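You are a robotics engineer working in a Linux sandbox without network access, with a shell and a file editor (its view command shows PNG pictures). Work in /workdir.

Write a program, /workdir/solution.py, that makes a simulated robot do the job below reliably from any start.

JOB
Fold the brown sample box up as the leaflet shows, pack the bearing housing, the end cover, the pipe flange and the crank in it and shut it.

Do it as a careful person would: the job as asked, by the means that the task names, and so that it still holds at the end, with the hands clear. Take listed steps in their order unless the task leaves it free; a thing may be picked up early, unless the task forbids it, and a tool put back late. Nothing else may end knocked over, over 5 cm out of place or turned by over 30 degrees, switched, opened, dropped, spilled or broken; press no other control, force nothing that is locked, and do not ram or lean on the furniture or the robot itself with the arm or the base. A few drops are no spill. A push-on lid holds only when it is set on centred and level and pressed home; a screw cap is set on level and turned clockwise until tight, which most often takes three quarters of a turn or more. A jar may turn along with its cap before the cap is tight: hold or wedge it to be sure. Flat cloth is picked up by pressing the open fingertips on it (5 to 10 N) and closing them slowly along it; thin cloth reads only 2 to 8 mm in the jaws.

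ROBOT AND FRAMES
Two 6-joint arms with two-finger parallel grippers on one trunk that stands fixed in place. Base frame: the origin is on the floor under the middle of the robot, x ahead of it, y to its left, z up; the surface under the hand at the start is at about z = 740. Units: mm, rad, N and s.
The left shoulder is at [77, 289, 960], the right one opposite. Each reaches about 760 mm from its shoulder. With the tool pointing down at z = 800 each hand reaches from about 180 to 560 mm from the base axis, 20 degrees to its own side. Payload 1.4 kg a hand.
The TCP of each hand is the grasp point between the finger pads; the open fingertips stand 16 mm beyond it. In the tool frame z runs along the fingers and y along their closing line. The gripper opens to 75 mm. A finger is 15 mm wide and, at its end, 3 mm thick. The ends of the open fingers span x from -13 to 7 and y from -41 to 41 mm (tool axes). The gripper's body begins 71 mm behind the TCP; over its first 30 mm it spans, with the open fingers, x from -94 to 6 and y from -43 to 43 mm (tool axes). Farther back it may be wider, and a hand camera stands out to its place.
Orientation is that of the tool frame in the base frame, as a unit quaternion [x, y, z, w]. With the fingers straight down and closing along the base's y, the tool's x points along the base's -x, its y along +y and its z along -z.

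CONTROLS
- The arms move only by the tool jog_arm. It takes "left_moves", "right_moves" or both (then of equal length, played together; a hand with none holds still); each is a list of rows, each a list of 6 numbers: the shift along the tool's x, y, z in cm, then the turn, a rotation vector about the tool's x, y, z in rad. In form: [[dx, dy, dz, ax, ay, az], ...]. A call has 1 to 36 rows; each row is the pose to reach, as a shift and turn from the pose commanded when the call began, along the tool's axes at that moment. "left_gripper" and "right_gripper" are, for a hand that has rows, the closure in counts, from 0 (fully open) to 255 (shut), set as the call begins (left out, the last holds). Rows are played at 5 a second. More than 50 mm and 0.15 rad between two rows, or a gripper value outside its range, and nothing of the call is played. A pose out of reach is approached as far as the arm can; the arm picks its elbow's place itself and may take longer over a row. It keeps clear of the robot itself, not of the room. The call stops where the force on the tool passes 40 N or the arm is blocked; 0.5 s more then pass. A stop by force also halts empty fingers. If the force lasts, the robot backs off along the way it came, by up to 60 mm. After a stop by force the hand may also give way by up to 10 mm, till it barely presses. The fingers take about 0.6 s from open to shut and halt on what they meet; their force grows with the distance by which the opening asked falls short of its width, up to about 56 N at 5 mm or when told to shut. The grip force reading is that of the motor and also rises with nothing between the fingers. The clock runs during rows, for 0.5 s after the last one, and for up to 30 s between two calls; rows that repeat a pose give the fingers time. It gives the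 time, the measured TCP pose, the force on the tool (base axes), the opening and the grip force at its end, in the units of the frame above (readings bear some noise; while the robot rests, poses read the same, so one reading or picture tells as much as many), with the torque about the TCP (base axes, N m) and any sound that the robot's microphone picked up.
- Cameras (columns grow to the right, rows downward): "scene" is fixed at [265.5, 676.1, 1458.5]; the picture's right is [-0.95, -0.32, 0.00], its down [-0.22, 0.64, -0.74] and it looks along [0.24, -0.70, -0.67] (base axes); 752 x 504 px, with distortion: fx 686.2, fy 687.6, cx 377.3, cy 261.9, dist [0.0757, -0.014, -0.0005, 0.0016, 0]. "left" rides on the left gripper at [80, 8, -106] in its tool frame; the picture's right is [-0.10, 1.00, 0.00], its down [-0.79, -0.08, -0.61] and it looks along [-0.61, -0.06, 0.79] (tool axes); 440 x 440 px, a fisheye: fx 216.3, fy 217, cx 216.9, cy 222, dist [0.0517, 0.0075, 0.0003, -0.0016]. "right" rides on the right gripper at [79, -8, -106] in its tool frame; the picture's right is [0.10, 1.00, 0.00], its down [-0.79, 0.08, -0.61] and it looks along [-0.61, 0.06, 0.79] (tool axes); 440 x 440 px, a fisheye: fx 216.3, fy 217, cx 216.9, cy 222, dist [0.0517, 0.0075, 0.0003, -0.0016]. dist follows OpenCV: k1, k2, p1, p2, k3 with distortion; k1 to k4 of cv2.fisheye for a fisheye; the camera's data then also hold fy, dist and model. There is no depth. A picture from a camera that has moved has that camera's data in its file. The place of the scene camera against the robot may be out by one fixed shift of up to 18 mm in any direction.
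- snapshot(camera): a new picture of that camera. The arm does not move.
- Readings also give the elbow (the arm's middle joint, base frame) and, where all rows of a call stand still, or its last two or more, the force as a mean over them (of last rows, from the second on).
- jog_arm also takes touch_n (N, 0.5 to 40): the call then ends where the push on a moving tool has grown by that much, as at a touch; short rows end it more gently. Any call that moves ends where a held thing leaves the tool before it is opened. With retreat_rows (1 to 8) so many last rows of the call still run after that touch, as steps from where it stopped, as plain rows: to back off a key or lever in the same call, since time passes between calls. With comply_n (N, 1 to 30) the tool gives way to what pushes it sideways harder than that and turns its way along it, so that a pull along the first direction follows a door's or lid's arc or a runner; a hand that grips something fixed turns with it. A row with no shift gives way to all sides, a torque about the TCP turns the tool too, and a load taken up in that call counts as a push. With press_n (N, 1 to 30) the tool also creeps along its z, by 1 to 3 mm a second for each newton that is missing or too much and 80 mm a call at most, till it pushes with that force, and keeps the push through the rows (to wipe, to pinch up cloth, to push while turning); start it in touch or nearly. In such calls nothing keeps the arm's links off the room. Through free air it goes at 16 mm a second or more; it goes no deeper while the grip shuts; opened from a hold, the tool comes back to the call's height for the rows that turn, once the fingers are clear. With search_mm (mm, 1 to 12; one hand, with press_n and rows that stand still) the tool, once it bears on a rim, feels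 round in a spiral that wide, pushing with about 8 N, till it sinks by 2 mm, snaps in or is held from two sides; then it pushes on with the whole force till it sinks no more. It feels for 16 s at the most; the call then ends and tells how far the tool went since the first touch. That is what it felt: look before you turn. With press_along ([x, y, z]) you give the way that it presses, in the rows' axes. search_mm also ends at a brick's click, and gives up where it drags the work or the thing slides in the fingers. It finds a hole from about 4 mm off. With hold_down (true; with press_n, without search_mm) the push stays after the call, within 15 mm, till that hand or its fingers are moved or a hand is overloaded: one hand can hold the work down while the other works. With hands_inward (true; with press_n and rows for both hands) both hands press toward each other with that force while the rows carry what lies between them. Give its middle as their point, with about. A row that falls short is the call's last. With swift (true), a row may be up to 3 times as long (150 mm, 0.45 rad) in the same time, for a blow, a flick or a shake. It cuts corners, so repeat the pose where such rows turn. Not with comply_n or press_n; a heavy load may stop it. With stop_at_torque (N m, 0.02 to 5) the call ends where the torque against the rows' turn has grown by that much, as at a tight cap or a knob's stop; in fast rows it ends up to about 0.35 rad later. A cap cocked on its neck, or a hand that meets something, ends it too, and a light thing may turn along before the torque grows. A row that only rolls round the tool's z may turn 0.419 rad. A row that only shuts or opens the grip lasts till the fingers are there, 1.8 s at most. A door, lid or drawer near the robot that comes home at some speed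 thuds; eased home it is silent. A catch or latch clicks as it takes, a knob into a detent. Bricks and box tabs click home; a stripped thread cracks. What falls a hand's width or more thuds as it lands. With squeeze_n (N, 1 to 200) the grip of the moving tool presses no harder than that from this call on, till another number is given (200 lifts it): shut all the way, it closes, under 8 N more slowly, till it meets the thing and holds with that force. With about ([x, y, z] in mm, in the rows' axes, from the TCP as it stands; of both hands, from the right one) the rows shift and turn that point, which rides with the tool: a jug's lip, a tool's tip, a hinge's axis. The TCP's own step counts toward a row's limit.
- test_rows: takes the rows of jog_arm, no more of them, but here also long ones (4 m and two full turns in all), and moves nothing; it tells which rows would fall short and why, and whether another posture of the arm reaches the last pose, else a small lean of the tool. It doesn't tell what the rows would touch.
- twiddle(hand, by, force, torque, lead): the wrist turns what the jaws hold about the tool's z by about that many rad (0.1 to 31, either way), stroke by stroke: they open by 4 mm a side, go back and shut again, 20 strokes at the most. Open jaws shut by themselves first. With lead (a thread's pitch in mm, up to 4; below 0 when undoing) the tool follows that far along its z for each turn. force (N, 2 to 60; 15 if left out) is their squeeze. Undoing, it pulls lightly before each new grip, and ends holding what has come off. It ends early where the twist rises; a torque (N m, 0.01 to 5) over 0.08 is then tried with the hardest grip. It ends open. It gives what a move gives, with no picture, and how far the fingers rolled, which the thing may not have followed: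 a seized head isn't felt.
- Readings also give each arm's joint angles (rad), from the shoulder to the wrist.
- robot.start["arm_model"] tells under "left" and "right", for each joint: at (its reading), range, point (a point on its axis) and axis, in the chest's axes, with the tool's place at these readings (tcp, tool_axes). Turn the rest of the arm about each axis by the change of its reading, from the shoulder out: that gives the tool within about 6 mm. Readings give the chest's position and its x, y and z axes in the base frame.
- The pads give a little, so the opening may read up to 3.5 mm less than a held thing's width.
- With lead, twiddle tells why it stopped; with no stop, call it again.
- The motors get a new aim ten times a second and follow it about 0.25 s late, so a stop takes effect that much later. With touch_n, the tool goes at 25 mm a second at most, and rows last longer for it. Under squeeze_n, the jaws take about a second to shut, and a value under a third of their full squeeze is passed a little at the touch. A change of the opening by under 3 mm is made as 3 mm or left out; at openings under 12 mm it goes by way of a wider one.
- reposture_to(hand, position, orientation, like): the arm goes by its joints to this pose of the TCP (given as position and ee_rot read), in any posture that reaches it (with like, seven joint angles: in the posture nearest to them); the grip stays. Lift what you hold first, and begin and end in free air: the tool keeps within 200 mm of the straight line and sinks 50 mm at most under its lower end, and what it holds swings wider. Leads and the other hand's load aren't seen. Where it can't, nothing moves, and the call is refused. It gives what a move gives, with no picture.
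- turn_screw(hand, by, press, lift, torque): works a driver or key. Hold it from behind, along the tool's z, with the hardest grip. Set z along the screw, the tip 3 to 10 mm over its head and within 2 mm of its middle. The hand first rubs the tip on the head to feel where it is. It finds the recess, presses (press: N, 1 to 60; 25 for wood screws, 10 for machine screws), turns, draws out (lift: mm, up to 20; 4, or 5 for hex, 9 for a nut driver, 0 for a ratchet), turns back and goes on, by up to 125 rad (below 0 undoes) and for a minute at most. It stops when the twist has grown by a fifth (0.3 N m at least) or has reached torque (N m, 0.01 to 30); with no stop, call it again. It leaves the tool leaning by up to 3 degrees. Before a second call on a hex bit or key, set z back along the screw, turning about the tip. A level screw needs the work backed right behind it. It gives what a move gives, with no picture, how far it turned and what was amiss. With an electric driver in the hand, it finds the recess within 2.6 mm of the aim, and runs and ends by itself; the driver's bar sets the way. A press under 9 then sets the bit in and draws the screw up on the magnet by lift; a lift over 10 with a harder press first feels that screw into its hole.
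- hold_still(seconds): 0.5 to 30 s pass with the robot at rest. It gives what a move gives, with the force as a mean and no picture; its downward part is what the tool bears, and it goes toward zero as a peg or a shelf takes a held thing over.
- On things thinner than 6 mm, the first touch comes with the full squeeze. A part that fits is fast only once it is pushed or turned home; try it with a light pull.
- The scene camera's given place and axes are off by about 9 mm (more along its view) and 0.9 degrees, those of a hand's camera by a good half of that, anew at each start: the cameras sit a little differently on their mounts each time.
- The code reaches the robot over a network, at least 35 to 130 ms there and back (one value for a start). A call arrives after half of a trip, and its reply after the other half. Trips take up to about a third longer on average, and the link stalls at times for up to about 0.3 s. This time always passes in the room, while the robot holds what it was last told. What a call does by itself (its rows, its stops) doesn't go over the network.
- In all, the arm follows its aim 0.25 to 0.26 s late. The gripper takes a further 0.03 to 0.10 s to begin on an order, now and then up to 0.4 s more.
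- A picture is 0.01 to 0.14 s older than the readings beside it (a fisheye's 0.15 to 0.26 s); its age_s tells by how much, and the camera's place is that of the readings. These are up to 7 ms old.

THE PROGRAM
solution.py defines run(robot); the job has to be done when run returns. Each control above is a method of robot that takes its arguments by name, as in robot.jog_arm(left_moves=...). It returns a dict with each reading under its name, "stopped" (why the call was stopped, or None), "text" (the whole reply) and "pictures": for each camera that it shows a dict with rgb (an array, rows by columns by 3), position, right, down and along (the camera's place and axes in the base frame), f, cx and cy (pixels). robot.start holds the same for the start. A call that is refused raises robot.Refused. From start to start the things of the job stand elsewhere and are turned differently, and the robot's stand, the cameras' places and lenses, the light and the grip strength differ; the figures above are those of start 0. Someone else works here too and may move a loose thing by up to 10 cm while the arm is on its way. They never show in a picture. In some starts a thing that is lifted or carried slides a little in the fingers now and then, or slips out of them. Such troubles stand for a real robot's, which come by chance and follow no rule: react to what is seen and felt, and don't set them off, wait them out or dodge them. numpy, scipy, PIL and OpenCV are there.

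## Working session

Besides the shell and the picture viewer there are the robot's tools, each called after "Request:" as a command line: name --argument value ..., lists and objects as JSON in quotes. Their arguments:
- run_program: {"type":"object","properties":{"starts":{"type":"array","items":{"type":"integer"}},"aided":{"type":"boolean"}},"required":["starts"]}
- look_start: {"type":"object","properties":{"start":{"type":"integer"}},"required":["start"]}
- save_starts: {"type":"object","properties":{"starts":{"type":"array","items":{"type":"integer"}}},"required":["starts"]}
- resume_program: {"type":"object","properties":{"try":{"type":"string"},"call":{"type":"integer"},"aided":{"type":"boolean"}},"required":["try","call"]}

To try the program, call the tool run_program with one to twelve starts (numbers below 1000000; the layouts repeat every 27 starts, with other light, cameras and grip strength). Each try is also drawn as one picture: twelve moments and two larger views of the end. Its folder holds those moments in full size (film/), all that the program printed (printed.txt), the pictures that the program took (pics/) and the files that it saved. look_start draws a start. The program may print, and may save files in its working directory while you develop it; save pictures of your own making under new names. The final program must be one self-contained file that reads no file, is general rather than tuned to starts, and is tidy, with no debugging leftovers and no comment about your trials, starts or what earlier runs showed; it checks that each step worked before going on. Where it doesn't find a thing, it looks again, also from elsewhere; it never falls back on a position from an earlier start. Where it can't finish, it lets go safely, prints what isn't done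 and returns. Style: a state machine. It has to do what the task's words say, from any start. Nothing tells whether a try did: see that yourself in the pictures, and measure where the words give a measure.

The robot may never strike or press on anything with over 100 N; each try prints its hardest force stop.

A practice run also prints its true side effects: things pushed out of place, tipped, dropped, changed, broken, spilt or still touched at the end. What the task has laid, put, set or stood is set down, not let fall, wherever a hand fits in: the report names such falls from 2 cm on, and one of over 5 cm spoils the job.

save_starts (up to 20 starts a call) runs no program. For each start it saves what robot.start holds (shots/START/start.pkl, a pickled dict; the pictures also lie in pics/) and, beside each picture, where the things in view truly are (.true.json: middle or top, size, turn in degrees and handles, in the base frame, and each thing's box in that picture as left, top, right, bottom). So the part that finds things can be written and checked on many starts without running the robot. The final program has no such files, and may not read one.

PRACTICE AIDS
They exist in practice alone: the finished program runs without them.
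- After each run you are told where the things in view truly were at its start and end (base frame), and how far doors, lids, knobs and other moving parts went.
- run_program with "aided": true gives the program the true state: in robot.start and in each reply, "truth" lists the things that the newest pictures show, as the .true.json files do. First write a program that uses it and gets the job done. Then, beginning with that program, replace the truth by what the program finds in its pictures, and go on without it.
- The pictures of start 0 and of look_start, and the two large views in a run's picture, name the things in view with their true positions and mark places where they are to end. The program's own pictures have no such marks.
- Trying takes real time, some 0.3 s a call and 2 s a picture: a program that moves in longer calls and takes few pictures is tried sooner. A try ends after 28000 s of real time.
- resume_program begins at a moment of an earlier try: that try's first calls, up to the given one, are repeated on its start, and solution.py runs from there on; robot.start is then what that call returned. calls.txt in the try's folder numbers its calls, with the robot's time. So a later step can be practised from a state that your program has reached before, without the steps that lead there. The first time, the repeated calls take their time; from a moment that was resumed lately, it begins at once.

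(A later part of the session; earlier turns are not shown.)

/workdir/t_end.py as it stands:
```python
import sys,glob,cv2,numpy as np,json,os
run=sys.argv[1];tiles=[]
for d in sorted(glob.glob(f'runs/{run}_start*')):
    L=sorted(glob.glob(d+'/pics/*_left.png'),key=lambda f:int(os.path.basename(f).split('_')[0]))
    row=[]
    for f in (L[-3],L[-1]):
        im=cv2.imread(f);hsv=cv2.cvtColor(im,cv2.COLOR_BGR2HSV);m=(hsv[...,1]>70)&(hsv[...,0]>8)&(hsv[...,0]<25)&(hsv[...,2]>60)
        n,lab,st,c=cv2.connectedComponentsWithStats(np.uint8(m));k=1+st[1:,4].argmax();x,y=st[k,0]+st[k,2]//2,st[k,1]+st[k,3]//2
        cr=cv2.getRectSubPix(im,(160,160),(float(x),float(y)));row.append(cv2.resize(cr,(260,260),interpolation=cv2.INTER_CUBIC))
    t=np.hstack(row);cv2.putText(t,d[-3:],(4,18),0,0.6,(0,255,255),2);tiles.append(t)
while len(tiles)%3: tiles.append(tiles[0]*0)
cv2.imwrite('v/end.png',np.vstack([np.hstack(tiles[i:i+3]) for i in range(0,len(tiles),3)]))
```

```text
truly, at the start (base frame, mm): brown sample box middle [361.0, -174.0, 741.0], turned -20.0 degrees; bearing housing middle [337.0, 145.0, 751.0], turned -132.0 degrees; brown sample box inside top [361.0, -172.0, 743.0], turned -20.0 degrees; end cover middle [231.0, 170.0, 751.0], turned 13.0 degrees; pipe flange middle [298.0, -516.0, 752.0], turned 79.0 degrees; crank middle [315.0, -405.0, 751.0], turned -72.0 degrees; brown sample box inner wall middle [313.0, -307.0, 741.0], turned to 0.0 degrees (shut 90.0, open 0.0); brown sample box left back ear middle [284.0, -45.0, 741.0], turned to 0.0 degrees (shut 90.0, open 0.0); brown sample box wall top middle [321.0, -286.0, 741.0], turned to 0.0 degrees (shut 90.0, open 0.0); brown sample box left lid wing middle [324.0, 41.0, 741.0], turned to 0.0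 degrees (shut 90.0, open 0.0); brown sample box front wall middle [328.0, -264.0, 741.0], turned to -0.0 degrees (shut 90.0, open 0.0); brown sample box right front ear middle [437.0, -304.0, 741.0], turned to 0.0 degrees (shut 90.0, open 0.0); brown sample box left side middle [251.0, -135.0, 741.0], turned to 0.0 degrees (shut 90.0, open 0.0); brown sample box lid middle [423.0, 3.0, 741.0], turned to 0.0 degrees (shut 90.0, open 0.0); brown sample box back wall middle [393.0, -83.0, 741.0], turned to -0.0 degrees (shut 90.0, open 0.0); brown sample box left front ear middle [219.0, -227.0, 741.0], turned to 0.0 degrees (shut 90.0, open 0.0)
truly, at the end (base frame, mm): brown sample box inside top [419.0, -2.0, 743.0], turned 90.0 degrees; brown sample box left side middle [420.0, -98.0, 761.0], turned to 91.5 degrees (shut 90.0, open 0.0); brown sample box right side middle [421.0, 95.0, 761.0], turned to 90.0 degrees (shut 90.0, open 0.0); brown sample box right lid wing middle [418.0, 91.0, 762.0], turned to 87.2 degrees (shut 90.0, open 0.0); brown sample box back wall middle [344.0, -2.0, 761.0], turned to 90.6 degrees (shut 90.0, open 0.0); brown sample box lid middle [416.0, -2.0, 777.0], turned to 92.2 degrees (shut 90.0, open 0.0); brown sample box wall top middle [494.0, -2.0, 781.0], turned to 80.4 degrees (shut 90.0, open 0.0); brown sample box inner wall middle [490.0, -2.0, 763.0], turned to 98.4 degrees (shut 90.0, open 0.0); brown sample box front wall middle [497.0, -2.0, 761.0], turned to 89.3 degrees (shut 90.0, open 0.0)
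truly, parts that move: brown sample box inner wall turns from 90 (shut) to 0 (open) degrees: 0 at the start, 0 to 109.4 on the way, 98.4 at the end; brown sample box left back ear turns from 90 (shut) to 0 (open) degrees: 0 at the start, -77.8 to 151.7 on the way, 89.9 at the end; brown sample box wall top turns from 90 (shut) to 0 (open) degrees: 0 at the start, -1 to 98.2 on the way, 80.4 at the end; brown sample box left lid wing turns from 90 (shut) to 0 (open) degrees: 0 at the start, 0 to 94.6 on the way, 87.4 at the end; brown sample box front wall turns from 90 (shut) to 0 (open) degrees: -0 at the start, -0.6 to 91 on the way, 89.3 at the end; brown sample box right front ear turns from 90 (shut) to 0 (open) degrees: 0 at the start, -77.8 to 142.2 on the way, 89.5 at the end; brown sample box left side turns from 90 (shut) to 0 (open) degrees: 0 at the start, 0 to 160.3 on the way, 91.5 at the end; brown sample box lid turns from 90 (shut) to 0 (open) degrees: 0 at the start, -0.4 to 92.2 on the way, 92.2 at the end

start 272: the program ran to its end; ended at 1215 s after 690 calls; force stops 0; side effects: none; picture: runs/089_start272/film.png
truly, at the start (base frame, mm): brown sample box middle [379.0, -55.0, 741.0], turned -94.0 degrees; bearing housing middle [506.0, 171.0, 751.0], turned 130.0 degrees; brown sample box inside top [381.0, -55.0, 743.0], turned -94.0 degrees; end cover middle [377.0, 226.0, 751.0], turned -162.0 degrees; pipe flange middle [398.0, -441.0, 752.0], turned 98.0 degrees; crank middle [301.0, -272.0, 751.0], turned -31.0 degrees; brown sample box right side middle [371.0, -171.0, 741.0], turned to 0.0 degrees (shut 90.0, open 0.0); brown sample box right front ear middle [274.0, -164.0, 741.0], turned to 0.0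 degrees (shut 90.0, open 0.0); brown sample box left front ear middle [290.0, 68.0, 741.0], turned to 0.0 degrees (shut 90.0, open 0.0); brown sample box right back ear middle [466.0, -177.0, 741.0], turned to 0.0 degrees (shut 90.0, open 0.0); brown sample box wall top middle [260.0, -47.0, 741.0], turned to 0.0 degrees (shut 90.0, open 0.0); brown sample box front wall middle [283.0, -48.0, 741.0], turned to -0.0 degrees (shut 90.0, open 0.0); brown sample box inner wall middle [238.0, -45.0, 741.0], turned to 0.0 degrees (shut 90.0, open 0.0); brown sample box left side middle [387.0, 61.0, 741.0], turned to 0.0 degrees (shut 90.0, open 0.0); brown sample box back wall middle [475.0, -62.0, 741.0], turned to -0.0 degrees (shut 90.0, open 0.0); brown sample box right lid wing middle [561.0, -174.0, 741.0], turned to 0.0 degrees (shut 90.0, open 0.0)
truly, at the end (base frame, mm): brown sample box inside top [419.0, 0.0, 743.0], turned 90.0 degrees; brown sample box left side middle [420.0, -96.0, 761.0], turned to 90.9 degrees (shut 90.0, open 0.0); brown sample box right side middle [421.0, 96.0, 761.0], turned to 91.3 degrees (shut 90.0, open 0.0); brown sample box right lid wing middle [419.0, 93.0, 762.0], turned to 87.4 degrees (shut 90.0, open 0.0); brown sample box back wall middle [344.0, 0.0, 761.0], turned to 90.6 degrees (shut 90.0, open 0.0); brown sample box lid middle [416.0, 0.0, 777.0], turned to 92.2 degrees (shut 90.0, open 0.0); brown sample box wall top middle [494.0, 0.0, 781.0], turned to 81.0 degrees (shut 90.0, open 0.0); brown sample box inner wall middle [491.0, 0.0, 762.0], turned to 97.8 degrees (shut 90.0, open 0.0); brown sample box front wall middle [498.0, 0.0, 761.0], turned to 89.3 degrees (shut 90.0, open 0.0)
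truly, parts that move: brown sample box right side turns from 90 (shut) to 0 (open) degrees: 0 at the start, 0 to 160 on the way, 91.3 at the end; brown sample box right front ear turns from 90 (shut) to 0 (open) degrees: 0 at the start, -76.8 to 155.6 on the way, 89.5 at the end; brown sample box left front ear turns from 90 (shut) to 0 (open) degrees: 0 at the start, -78.1 to 148 on the way, 89.5 at the end; brown sample box right back ear turns from 90 (shut) to 0 (open) degrees: 0 at the start, -76.8 to 167.6 on the way, 96.9 at the end; brown sample box wall top turns from 90 (shut) to 0 (open) degrees: 0 at the start, -0.9 to 98.1 on the way, 81 at the end; brown sample box front wall turns from 90 (shut) to 0 (open) degrees: -0 at the start, -0.6 to 91.3 on the way, 89.3 at the end; brown sample box inner wall turns from 90 (shut) to 0 (open) degrees: 0 at the start, 0 to 109.4 on the way, 97.8 at the end; brown sample box left side turns from 90 (shut) to 0 (open) degrees: 0 at the start, 0 to 160.4 on the way, 90.9 at the end

start 273: the program ran to its end; ended at 1213 s after 707 calls; force stops 0; side effects: none; picture: runs/089_start273/film.png
truly, at the start (base frame, mm): brown sample box middle [411.0, -25.0, 741.0], turned -83.0 degrees; bearing housing middle [277.0, 190.0, 751.0], turned -87.0 degrees; brown sample box inside top [413.0, -25.0, 743.0], turned -83.0 degrees; end cover middle [433.0, 278.0, 751.0], turned 3.0 degrees; pipe flange middle [459.0, -294.0, 752.0], turned -11.0 degrees; crank middle [296.0, -242.0, 751.0], turned 163.0 degrees; brown sample box right front ear middle [330.0, -153.0, 741.0], turned to 0.0 degrees (shut 90.0, open 0.0); brown sample box left front ear middle [299.0, 77.0, 741.0], turned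 to 0.0 degrees (shut 90.0, open 0.0); brown sample box left side middle [396.0, 90.0, 741.0], turned to 0.0 degrees (shut 90.0, open 0.0); brown sample box right side middle [426.0, -140.0, 741.0], turned to 0.0 degrees (shut 90.0, open 0.0); brown sample box front wall middle [316.0, -38.0, 741.0], turned to -0.0 degrees (shut 90.0, open 0.0); brown sample box wall top middle [293.0, -40.0, 741.0], turned to 0.0 degrees (shut 90.0, open 0.0); brown sample box inner wall middle [271.0, -43.0, 741.0], turned to 0.0 degrees (shut 90.0, open 0.0); brown sample box left back ear middle [491.0, 102.0, 741.0], turned to 0.0 degrees (shut 90.0, open 0.0); brown sample box right back ear middle [521.0, -127.0, 741.0], turned to 0.0 degrees (shut 90.0, open 0.0); brown sample box back wall middle [507.0, -12.0, 741.0], turned to -0.0 degrees (shut 90.0, open 0.0)
truly, at the end (base frame, mm): brown sample box inside top [415.0, -10.0, 743.0], turned 89.0 degrees; brown sample box left side middle [415.0, -107.0, 761.0], turned to 90.0 degrees (shut 90.0, open 0.0); brown sample box left lid wing middle [413.0, -103.0, 762.0], turned to 87.2 degrees (shut 90.0, open 0.0); brown sample box right side middle [418.0, 86.0, 761.0], turned to 91.5 degrees (shut 90.0, open 0.0); brown sample box right lid wing middle [415.0, 82.0, 762.0], turned to 87.4 degrees (shut 90.0, open 0.0); brown sample box back wall middle [340.0, -9.0, 761.0], turned to 90.6 degrees (shut 90.0, open 0.0); brown sample box lid middle [412.0, -10.0, 777.0], turned to 92.3 degrees (shut 90.0, open 0.0); brown sample box wall top middle [490.0, -11.0, 781.0], turned to 80.5 degrees (shut 90.0, open 0.0); brown sample box inner wall middle [486.0, -11.0, 763.0], turned to 98.3 degrees (shut 90.0, open 0.0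); brown sample box front wall middle [493.0, -11.0, 761.0], turned to 89.3 degrees (shut 90.0, open 0.0)
truly, parts that move: brown sample box right front ear turns from 90 (shut) to 0 (open) degrees: 0 at the start, -77.8 to 151.8 on the way, 89.5 at the end; brown sample box left front ear turns from 90 (shut) to 0 (open) degrees: 0 at the start, -77.3 to 148.2 on the way, 89.5 at the end; brown sample box left side turns from 90 (shut) to 0 (open) degrees: 0 at the start, 0 to 160.2 on the way, 90 at the end; brown sample box right side turns from 90 (shut) to 0 (open) degrees: 0 at the start, 0 to 160.3 on the way, 91.5 at the end; brown sample box front wall turns from 90 (shut) to 0 (open) degrees: -0 at the start, -0.9 to 91.2 on the way, 89.3 at the end; brown sample box wall top turns from 90 (shut) to 0 (open) degrees: 0 at the start, -1.2 to 98.1 on the way, 80.5 at the end; brown sample box inner wall turns from 90 (shut) to 0 (open) degrees: 0 at the start, 0 to 108.4 on the way, 98.3 at the end; brown sample box left back ear turns from 90 (shut) to 0 (open) degrees: 0 at the start, -77.2 to 156.9 on the way, 90.7 at the end
```

```bash
cd /workdir; sed -i 's/cr=cv2.getRectSubPix(im,(160,160),(float(x),float(y)))/s=160 if f==L[-1] else 230;cr=cv2.getRectSubPix(im,(s,s),(float(x),float(y)+(f!=L[-1])*20))/' t_end.py; python3 t_end.py 089
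cmp solution.py sol_088.py && echo same
```

```text
same
```

View /workdir/v/end.png

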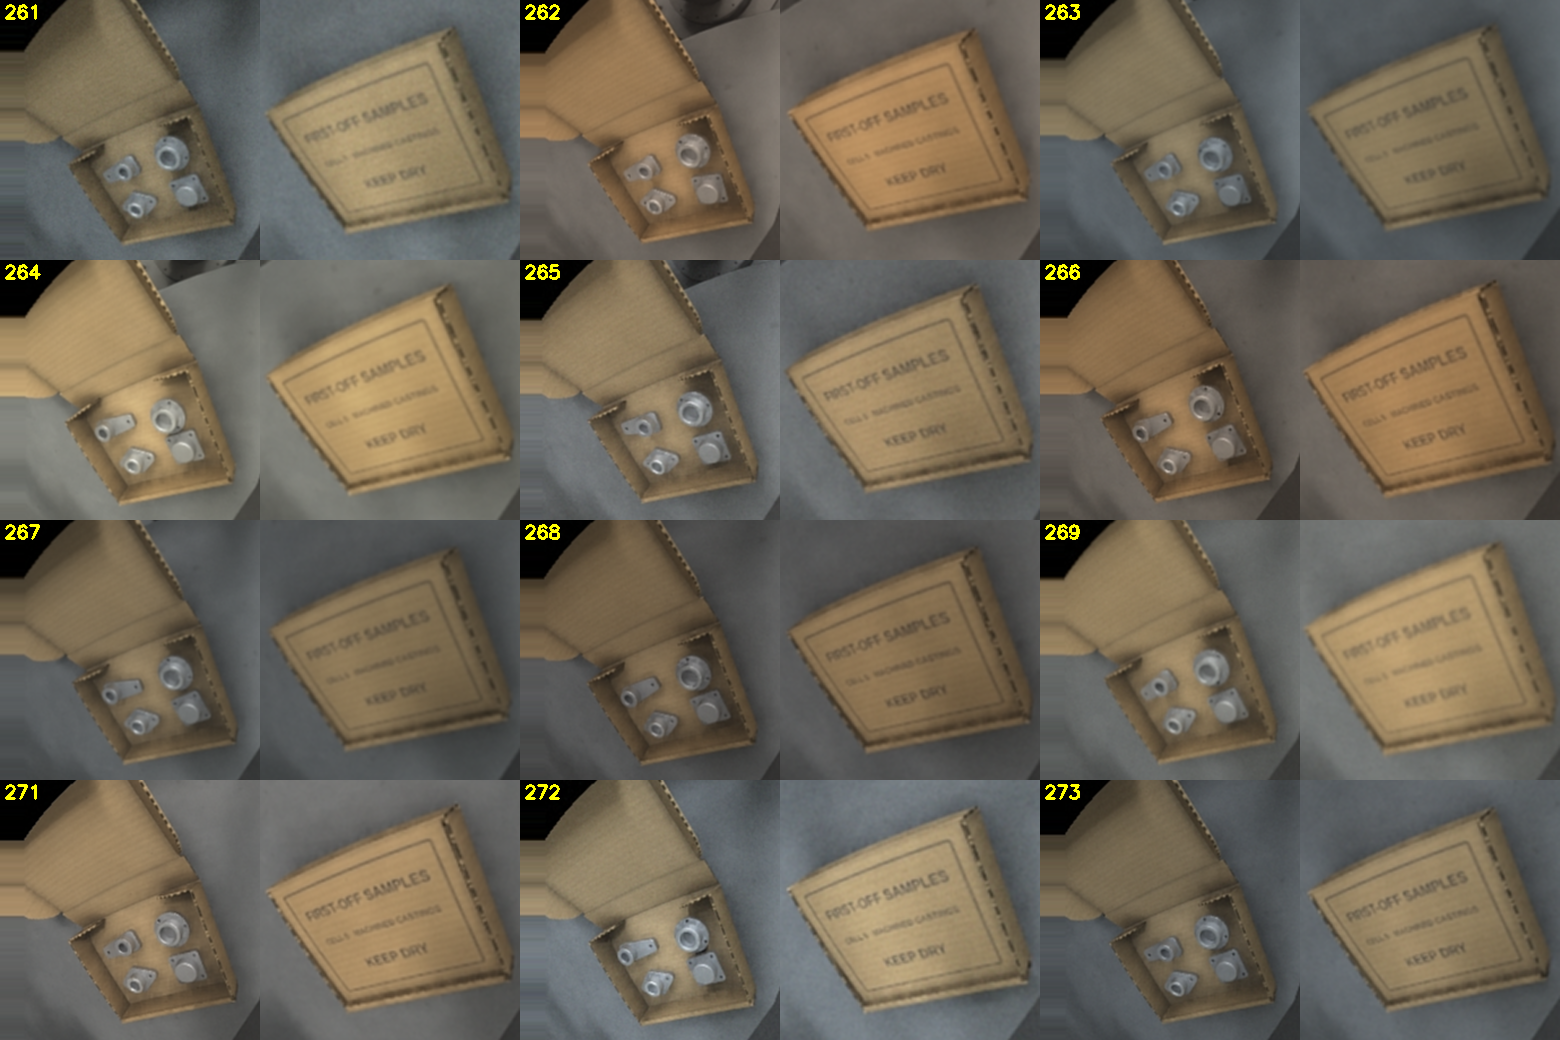

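Request:
run_program --starts '[274,275,276]'

```text
start 274: the program ran to its end; ended at 1393 s after 815 calls; force stops 0; side effects: none; picture: runs/090_start274/film.png
truly, at the start (base frame, mm): brown sample box middle [488.0, -46.0, 741.0], turned -24.0 degrees; bearing housing middle [601.0, 327.0, 751.0], turned 164.0 degrees; brown sample box inside top [489.0, -44.0, 743.0], turned -24.0 degrees; end cover middle [389.0, 234.0, 751.0], turned -32.0 degrees; pipe flange middle [494.0, -272.0, 752.0], turned 156.0 degrees; crank middle [348.0, -251.0, 751.0], turned 153.0 degrees; brown sample box left back ear middle [423.0, 89.0, 741.0], turned to 0.0 degrees (shut 90.0, open 0.0); brown sample box left side middle [383.0, 3.0, 741.0], turned to 0.0 degrees (shut 90.0, open 0.0); brown sample box left lid wing middle [470.0, 171.0, 741.0], turned to 0.0 degrees (shut 90.0, open 0.0); brown sample box left front ear middle [342.0, -86.0, 741.0], turned to 0.0 degrees (shut 90.0, open 0.0); brown sample box back wall middle [528.0, 42.0, 741.0], turned to -0.0 degrees (shut 90.0, open 0.0); brown sample box lid middle [566.0, 125.0, 741.0], turned to 0.0 degrees (shut 90.0, open 0.0); brown sample box front wall middle [448.0, -133.0, 741.0], turned to -0.0 degrees (shut 90.0, open 0.0); brown sample box lid flap middle [602.0, 204.0, 741.0], turned to 0.0 degrees (shut 90.0, open 0.0); brown sample box wall top middle [439.0, -154.0, 741.0], turned to 0.0 degrees (shut 90.0, open 0.0); brown sample box inner wall middle [430.0, -174.0, 741.0], turned to 0.0 degrees (shut 90.0, open 0.0)
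truly, at the end (base frame, mm): brown sample box inside top [426.0, -4.0, 743.0], turned 89.0 degrees; brown sample box right side middle [429.0, 92.0, 761.0], turned to 91.3 degrees (shut 90.0, open 0.0); brown sample box right lid wing middle [426.0, 89.0, 762.0], turned to 87.4 degrees (shut 90.0, open 0.0); brown sample box left side middle [426.0, -100.0, 761.0], turned to 91.1 degrees (shut 90.0, open 0.0); brown sample box back wall middle [351.0, -3.0, 761.0], turned to 90.6 degrees (shut 90.0, open 0.0); brown sample box lid middle [423.0, -4.0, 777.0], turned to 92.1 degrees (shut 90.0, open 0.0); brown sample box wall top middle [501.0, -5.0, 781.0], turned to 80.6 degrees (shut 90.0, open 0.0); brown sample box inner wall middle [497.0, -5.0, 763.0], turned to 98.2 degrees (shut 90.0, open 0.0); brown sample box front wall middle [504.0, -5.0, 761.0], turned to 89.3 degrees (shut 90.0, open 0.0)
truly, parts that move: brown sample box left back ear turns from 90 (shut) to 0 (open) degrees: 0 at the start, -78.1 to 163.4 on the way, 94.1 at the end; brown sample box left side turns from 90 (shut) to 0 (open) degrees: 0 at the start, 0 to 160.4 on the way, 91.1 at the end; brown sample box left lid wing turns from 90 (shut) to 0 (open) degrees: 0 at the start, 0 to 100.6 on the way, 87.3 at the end; brown sample box left front ear turns from 90 (shut) to 0 (open) degrees: 0 at the start, -78.2 to 157.3 on the way, 89.5 at the end; brown sample box back wall turns from 90 (shut) to 0 (open) degrees: -0 at the start, -0.5 to 90.8 on the way, 90.6 at the end; brown sample box lid turns from 90 (shut) to 0 (open) degrees: 0 at the start, -0.2 to 92.1 on the way, 92.1 at the end; brown sample box front wall turns from 90 (shut) to 0 (open) degrees: -0 at the start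, -0.7 to 91.4 on the way, 89.3 at the end; brown sample box lid flap turns from 90 (shut) to 0 (open) degrees: 0 at the start, 0 to 172 on the way, 99.1 at the end
pack: the pipe flange isn't in the fingers

start 275: the program ran to its end; ended at 1160 s after 671 calls; force stops 0; side effects: none; picture: runs/090_start275/film.png
truly, at the start (base frame, mm): brown sample box middle [319.0, -66.0, 741.0], turned -91.0 degrees; bearing housing middle [402.0, 181.0, 751.0], turned -33.0 degrees; brown sample box inside top [321.0, -66.0, 743.0], turned -91.0 degrees; end cover middle [466.0, 354.0, 751.0], turned -11.0 degrees; pipe flange middle [337.0, -258.0, 752.0], turned -80.0 degrees; crank middle [380.0, -385.0, 751.0], turned 5.0 degrees; brown sample box right side middle [318.0, -182.0, 741.0], turned to 0.0 degrees (shut 90.0, open 0.0); brown sample box left front ear middle [223.0, 51.0, 741.0], turned to 0.0 degrees (shut 90.0, open 0.0); brown sample box left side middle [320.0, 50.0, 741.0], turned to 0.0 degrees (shut 90.0, open 0.0); brown sample box right back ear middle [413.0, -183.0, 741.0], turned to 0.0 degrees (shut 90.0, open 0.0); brown sample box right front ear middle [220.0, -181.0, 741.0], turned to 0.0 degrees (shut 90.0, open 0.0); brown sample box front wall middle [223.0, -65.0, 741.0], turned to -0.0 degrees (shut 90.0, open 0.0); brown sample box wall top middle [200.0, -65.0, 741.0], turned to 0.0 degrees (shut 90.0, open 0.0); brown sample box left back ear middle [416.0, 49.0, 741.0], turned to 0.0 degrees (shut 90.0, open 0.0); brown sample box back wall middle [415.0, -67.0, 741.0], turned to -0.0 degrees (shut 90.0, open 0.0); brown sample box inner wall middle [177.0, -64.0, 741.0], turned to 0.0 degrees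 (shut 90.0, open 0.0)
truly, at the end (base frame, mm): brown sample box inside top [413.0, -1.0, 743.0], turned 90.0 degrees; brown sample box left side middle [414.0, -98.0, 761.0], turned to 90.5 degrees (shut 90.0, open 0.0); brown sample box right side middle [414.0, 95.0, 761.0], turned to 90.0 degrees (shut 90.0, open 0.0); brown sample box right lid wing middle [412.0, 91.0, 762.0], turned to 87.2 degrees (shut 90.0, open 0.0); brown sample box back wall middle [338.0, -1.0, 761.0], turned to 90.8 degrees (shut 90.0, open 0.0); brown sample box lid middle [410.0, -1.0, 777.0], turned to 92.0 degrees (shut 90.0, open 0.0); brown sample box wall top middle [488.0, -1.0, 781.0], turned to 81.0 degrees (shut 90.0, open 0.0); brown sample box inner wall middle [484.0, -1.0, 762.0], turned to 97.8 degrees (shut 90.0, open 0.0); brown sample box front wall middle [491.0, -1.0, 761.0], turned to 89.3 degrees (shut 90.0, open 0.0)
truly, parts that move: brown sample box right side turns from 90 (shut) to 0 (open) degrees: 0 at the start, 0 to 160.4 on the way, 90 at the end; brown sample box left front ear turns from 90 (shut) to 0 (open) degrees: 0 at the start, -78.9 to 144.3 on the way, 89.5 at the end; brown sample box left side turns from 90 (shut) to 0 (open) degrees: 0 at the start, 0 to 160.8 on the way, 90.5 at the end; brown sample box right back ear turns from 90 (shut) to 0 (open) degrees: 0 at the start, -78 to 164.1 on the way, 94.6 at the end; brown sample box right front ear turns from 90 (shut) to 0 (open) degrees: 0 at the start, -78.1 to 147 on the way, 89.5 at the end; brown sample box front wall turns from 90 (shut) to 0 (open) degrees: -0 at the start, -0.7 to 91.3 on the way, 89.3 at the end; brown sample box wall top turns from 90 (shut) to 0 (open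) degrees: 0 at the start, -0.8 to 97.9 on the way, 81 at the end; brown sample box left back ear turns from 90 (shut) to 0 (open) degrees: 0 at the start, -78.9 to 162 on the way, 93.4 at the end

start 276: the program ran to its end; ended at 1166 s after 681 calls; force stops 0; side effects: none; picture: runs/090_start276/film.png
truly, at the start (base frame, mm): brown sample box middle [494.0, -42.0, 741.0], turned 58.0 degrees; bearing housing middle [423.0, 214.0, 751.0], turned -45.0 degrees; brown sample box inside top [493.0, -41.0, 743.0], turned 58.0 degrees; end cover middle [437.0, 361.0, 751.0], turned 125.0 degrees; pipe flange middle [375.0, -327.0, 752.0], turned 67.0 degrees; crank middle [406.0, -221.0, 751.0], turned -59.0 degrees; brown sample box right lid wing middle [390.0, 150.0, 741.0], turned to 0.0 degrees (shut 90.0, open 0.0); brown sample box left side middle [433.0, -140.0, 741.0], turned to 0.0 degrees (shut 90.0, open 0.0); brown sample box left back ear middle [352.0, -89.0, 741.0], turned to 0.0 degrees (shut 90.0, open 0.0); brown sample box lid flap middle [262.0, 104.0, 741.0], turned to 0.0 degrees (shut 90.0, open 0.0); brown sample box lid middle [336.0, 58.0, 741.0], turned to -0.0 degrees (shut 90.0, open 0.0); brown sample box right back ear middle [475.0, 107.0, 741.0], turned to 0.0 degrees (shut 90.0, open 0.0); brown sample box left front ear middle [515.0, -192.0, 741.0], turned to 0.0 degrees (shut 90.0, open 0.0); brown sample box left lid wing middle [277.0, -31.0, 741.0], turned to 0.0 degrees (shut 90.0, open 0.0); brown sample box back wall middle [413.0, 10.0, 741.0], turned to -0.0 degrees (shut 90.0, open 0.0); brown sample box right side middle [556.0, 57.0, 741.0], turned to 0.0 degrees (shut 90.0, open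 0.0)
truly, at the end (base frame, mm): brown sample box inside top [417.0, -3.0, 743.0], turned 90.0 degrees; brown sample box left side middle [419.0, -99.0, 761.0], turned to 91.3 degrees (shut 90.0, open 0.0); brown sample box right side middle [418.0, 93.0, 761.0], turned to 90.1 degrees (shut 90.0, open 0.0); brown sample box right lid wing middle [415.0, 90.0, 762.0], turned to 87.2 degrees (shut 90.0, open 0.0); brown sample box back wall middle [342.0, -3.0, 761.0], turned to 90.6 degrees (shut 90.0, open 0.0); brown sample box lid middle [414.0, -3.0, 777.0], turned to 92.2 degrees (shut 90.0, open 0.0); brown sample box wall top middle [492.0, -3.0, 781.0], turned to 80.9 degrees (shut 90.0, open 0.0); brown sample box inner wall middle [488.0, -3.0, 762.0], turned to 97.9 degrees (shut 90.0, open 0.0); brown sample box front wall middle [495.0, -3.0, 761.0], turned to 89.3 degrees (shut 90.0, open 0.0)
truly, parts that move: brown sample box right lid wing turns from 90 (shut) to 0 (open) degrees: 0 at the start, 0 to 102.2 on the way, 87.2 at the end; brown sample box left side turns from 90 (shut) to 0 (open) degrees: 0 at the start, 0 to 160.5 on the way, 91.3 at the end; brown sample box left back ear turns from 90 (shut) to 0 (open) degrees: 0 at the start, -78.4 to 156.3 on the way, 90 at the end; brown sample box lid flap turns from 90 (shut) to 0 (open) degrees: 0 at the start, 0 to 172 on the way, 98.6 at the end; brown sample box lid turns from 90 (shut) to 0 (open) degrees: -0 at the start, -0.4 to 92.2 on the way, 92.2 at the end; brown sample box right back ear turns from 90 (shut) to 0 (open) degrees: 0 at the start, -78.9 to 144.8 on the way, 90 at the end; brown sample box left front ear turns from 90 (shut) to 0 (open) degrees: 0 at the start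, -78.4 to 160.1 on the way, 89.5 at the end; brown sample box left lid wing turns from 90 (shut) to 0 (open) degrees: 0 at the start, 0 to 94.8 on the way, 87.4 at the end
```

```bash
cd /workdir; cmp solution.py sol_088.py && echo same; python3 lint.py solution.py; grep -n "^import\|^from\|print(\|open(\|truth\|pickle" solution.py; grep -n -i "trial\|debug\|todo\|earlier\|run [0-9]\|start [0-9]" solution.py; awk 'length>120' solution.py | wc -l; grep -n "# " solution.py | grep -v -- "-----" | cut -c1-170
```

```text
same
undefined set()
unused globals [] []
1993 lines
5:import itertools
6:import re
7:from collections import Counter
9:import cv2
10:import numpy as np
11:from scipy import ndimage, optimize
12:from scipy.spatial.transform import Rotation
1706:                print("Not done:", ", ".join(self.STEPS[state][0] for state in left))
1729:                print(f"{self.state}: {trouble}")
0
15:STIFFNESS = np.array([80.0, 80, 80, 10, 10, 10])    # N m/rad, from the shoulder to the wrist
16:ELBOW, STRETCHED = 2, 0.47                          # any straighter, the elbow's friction reads as a large force
17:TIP = np.array([0.0, 0, 16])                        # the end of the shut fingers, in the tool's frame
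18:WRIST = np.array([-44.0, 0, -167])                  # where the last two joints' axes meet
19:BODY = np.array([(x, y, -86.0) for x in (-94, 6) for y in (-43, 43)])    # the corners of the gripper's body
21:TRUNK_X, TRUNK_Z = 184.0, 915.0                     # the hands keep beyond or above the beam that the arms stand on
22:SPAN = 75.0                                         # the widest opening
1010:STOPS = {"back wall": 93}                           # it can't fold past the ears
1011:CELL = 4.0                                          # of the map that pictures are laid out on
1293:# Fingertips (x, y, height), the camera's heading and the lean about x and y, for the left hand.
1297:# How far off the joints' zeros, the camera's seat, the shoulder's place and the joints' play may be.
1335:PLATE, BOSS = 7.5, 22.0                             # heights of a part's plate and of its boss
1336:GRAIN, PATCH = 1.25, 34                             # a likeness's cell, and half its side in cells
1458:WOBBLE = (1.5, 0.3)                                 # what a calibrated camera may still be off (mm, degrees)
1460:# Where the left hand looks over the table from: its fingertips (x, y, height) and its camera's heading.
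1675:RAISED = 9.5                                        # how high an edge must stand for a finger to get behind it
```

```bash
cd /workdir; python3 t_end.py 090; echo "slips:"; grep -c "left the tool\|slipped" runs/0{88,89,90}_start*/printed.txt | grep -v ":0"; echo "missed:"; grep -c "isn't in the fingers" runs/0{88,89,90}_start*/printed.txt | grep -v ":0"; echo other; cat runs/0{88,89,90}_start*/printed.txt | grep -v "left the tool\|in the fingers" | cut -c1-90 | sort | uniq -c; cmp solution.py runs/090_start276/solution.py && echo same
```

```text
slips:
runs/088_start260/printed.txt:1
runs/088_start270/printed.txt:2
runs/089_start264/printed.txt:2
missed:
runs/088_start251/printed.txt:1
runs/088_start252/printed.txt:1
runs/088_start255/printed.txt:1
runs/088_start256/printed.txt:1
runs/088_start260/printed.txt:1
runs/088_start270/printed.txt:1
runs/089_start263/printed.txt:1
runs/089_start264/printed.txt:1
runs/089_start266/printed.txt:1
runs/090_start274/printed.txt:1
other
      2 sides: stopped in row 2 (left hand): the force on the tool passed its limit at 40 N (the r
      1 sides: stopped in row 6 (right hand): the force on the tool passed its limit at 40 N (the 
      2 survey: the views of the blank disagree
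same
```

View /workdir/v/end.png

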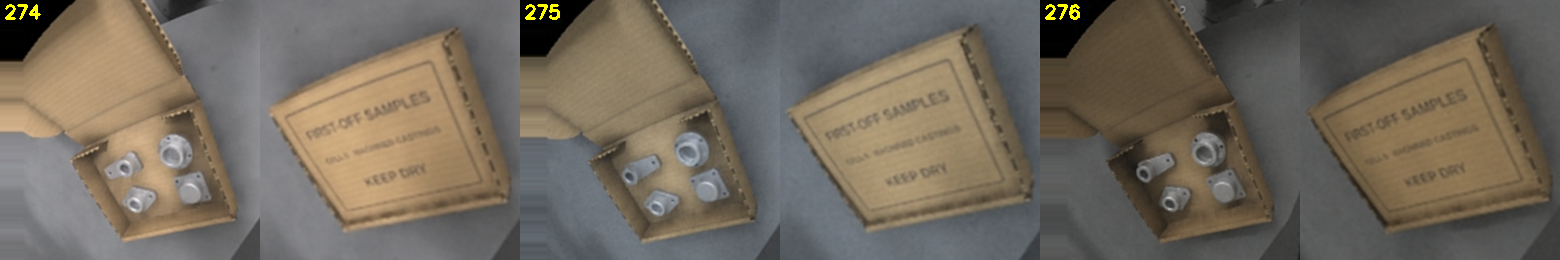

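```bash
cd /workdir; for d in runs/*_start*; do if [ -f $d/solution.py ] && ! grep -q "pickle\|truth" $d/solution.py && grep -q "class Job" $d/solution.py && ! cmp -s $d/solution.py solution.py; then echo "$d | $(grep 'Not done' $d/printed.txt | cut -c1-70)"; fi; done
```

```text
runs/079_start216 | 
runs/079_start217 | 
runs/079_start218 | 
runs/079_start219 | 
runs/079_start220 | 
runs/079_start221 | 
runs/079_start222 | 
runs/079_start223 | Not done: creasing the wings, raising the back wall, packing the parts
runs/079_start224 | 
runs/079_start225 | 
runs/079_start226 | Not done: making room, laying the blank out, raising the sides, tuckin
runs/079_start227 | 
runs/084_start238 | 
runs/084_start239 | 
runs/084_start240 | 
runs/084_start241 | 
runs/084_start242 | 
runs/084_start243 | Not done: laying the blank out, raising the sides, tucking the ears in
runs/084_start244 | 
runs/084_start245 | 
runs/084_start246 | 
runs/084_start247 | Not done: packing the parts, shutting the lid
runs/084_start248 | 
runs/084_start249 | 
```

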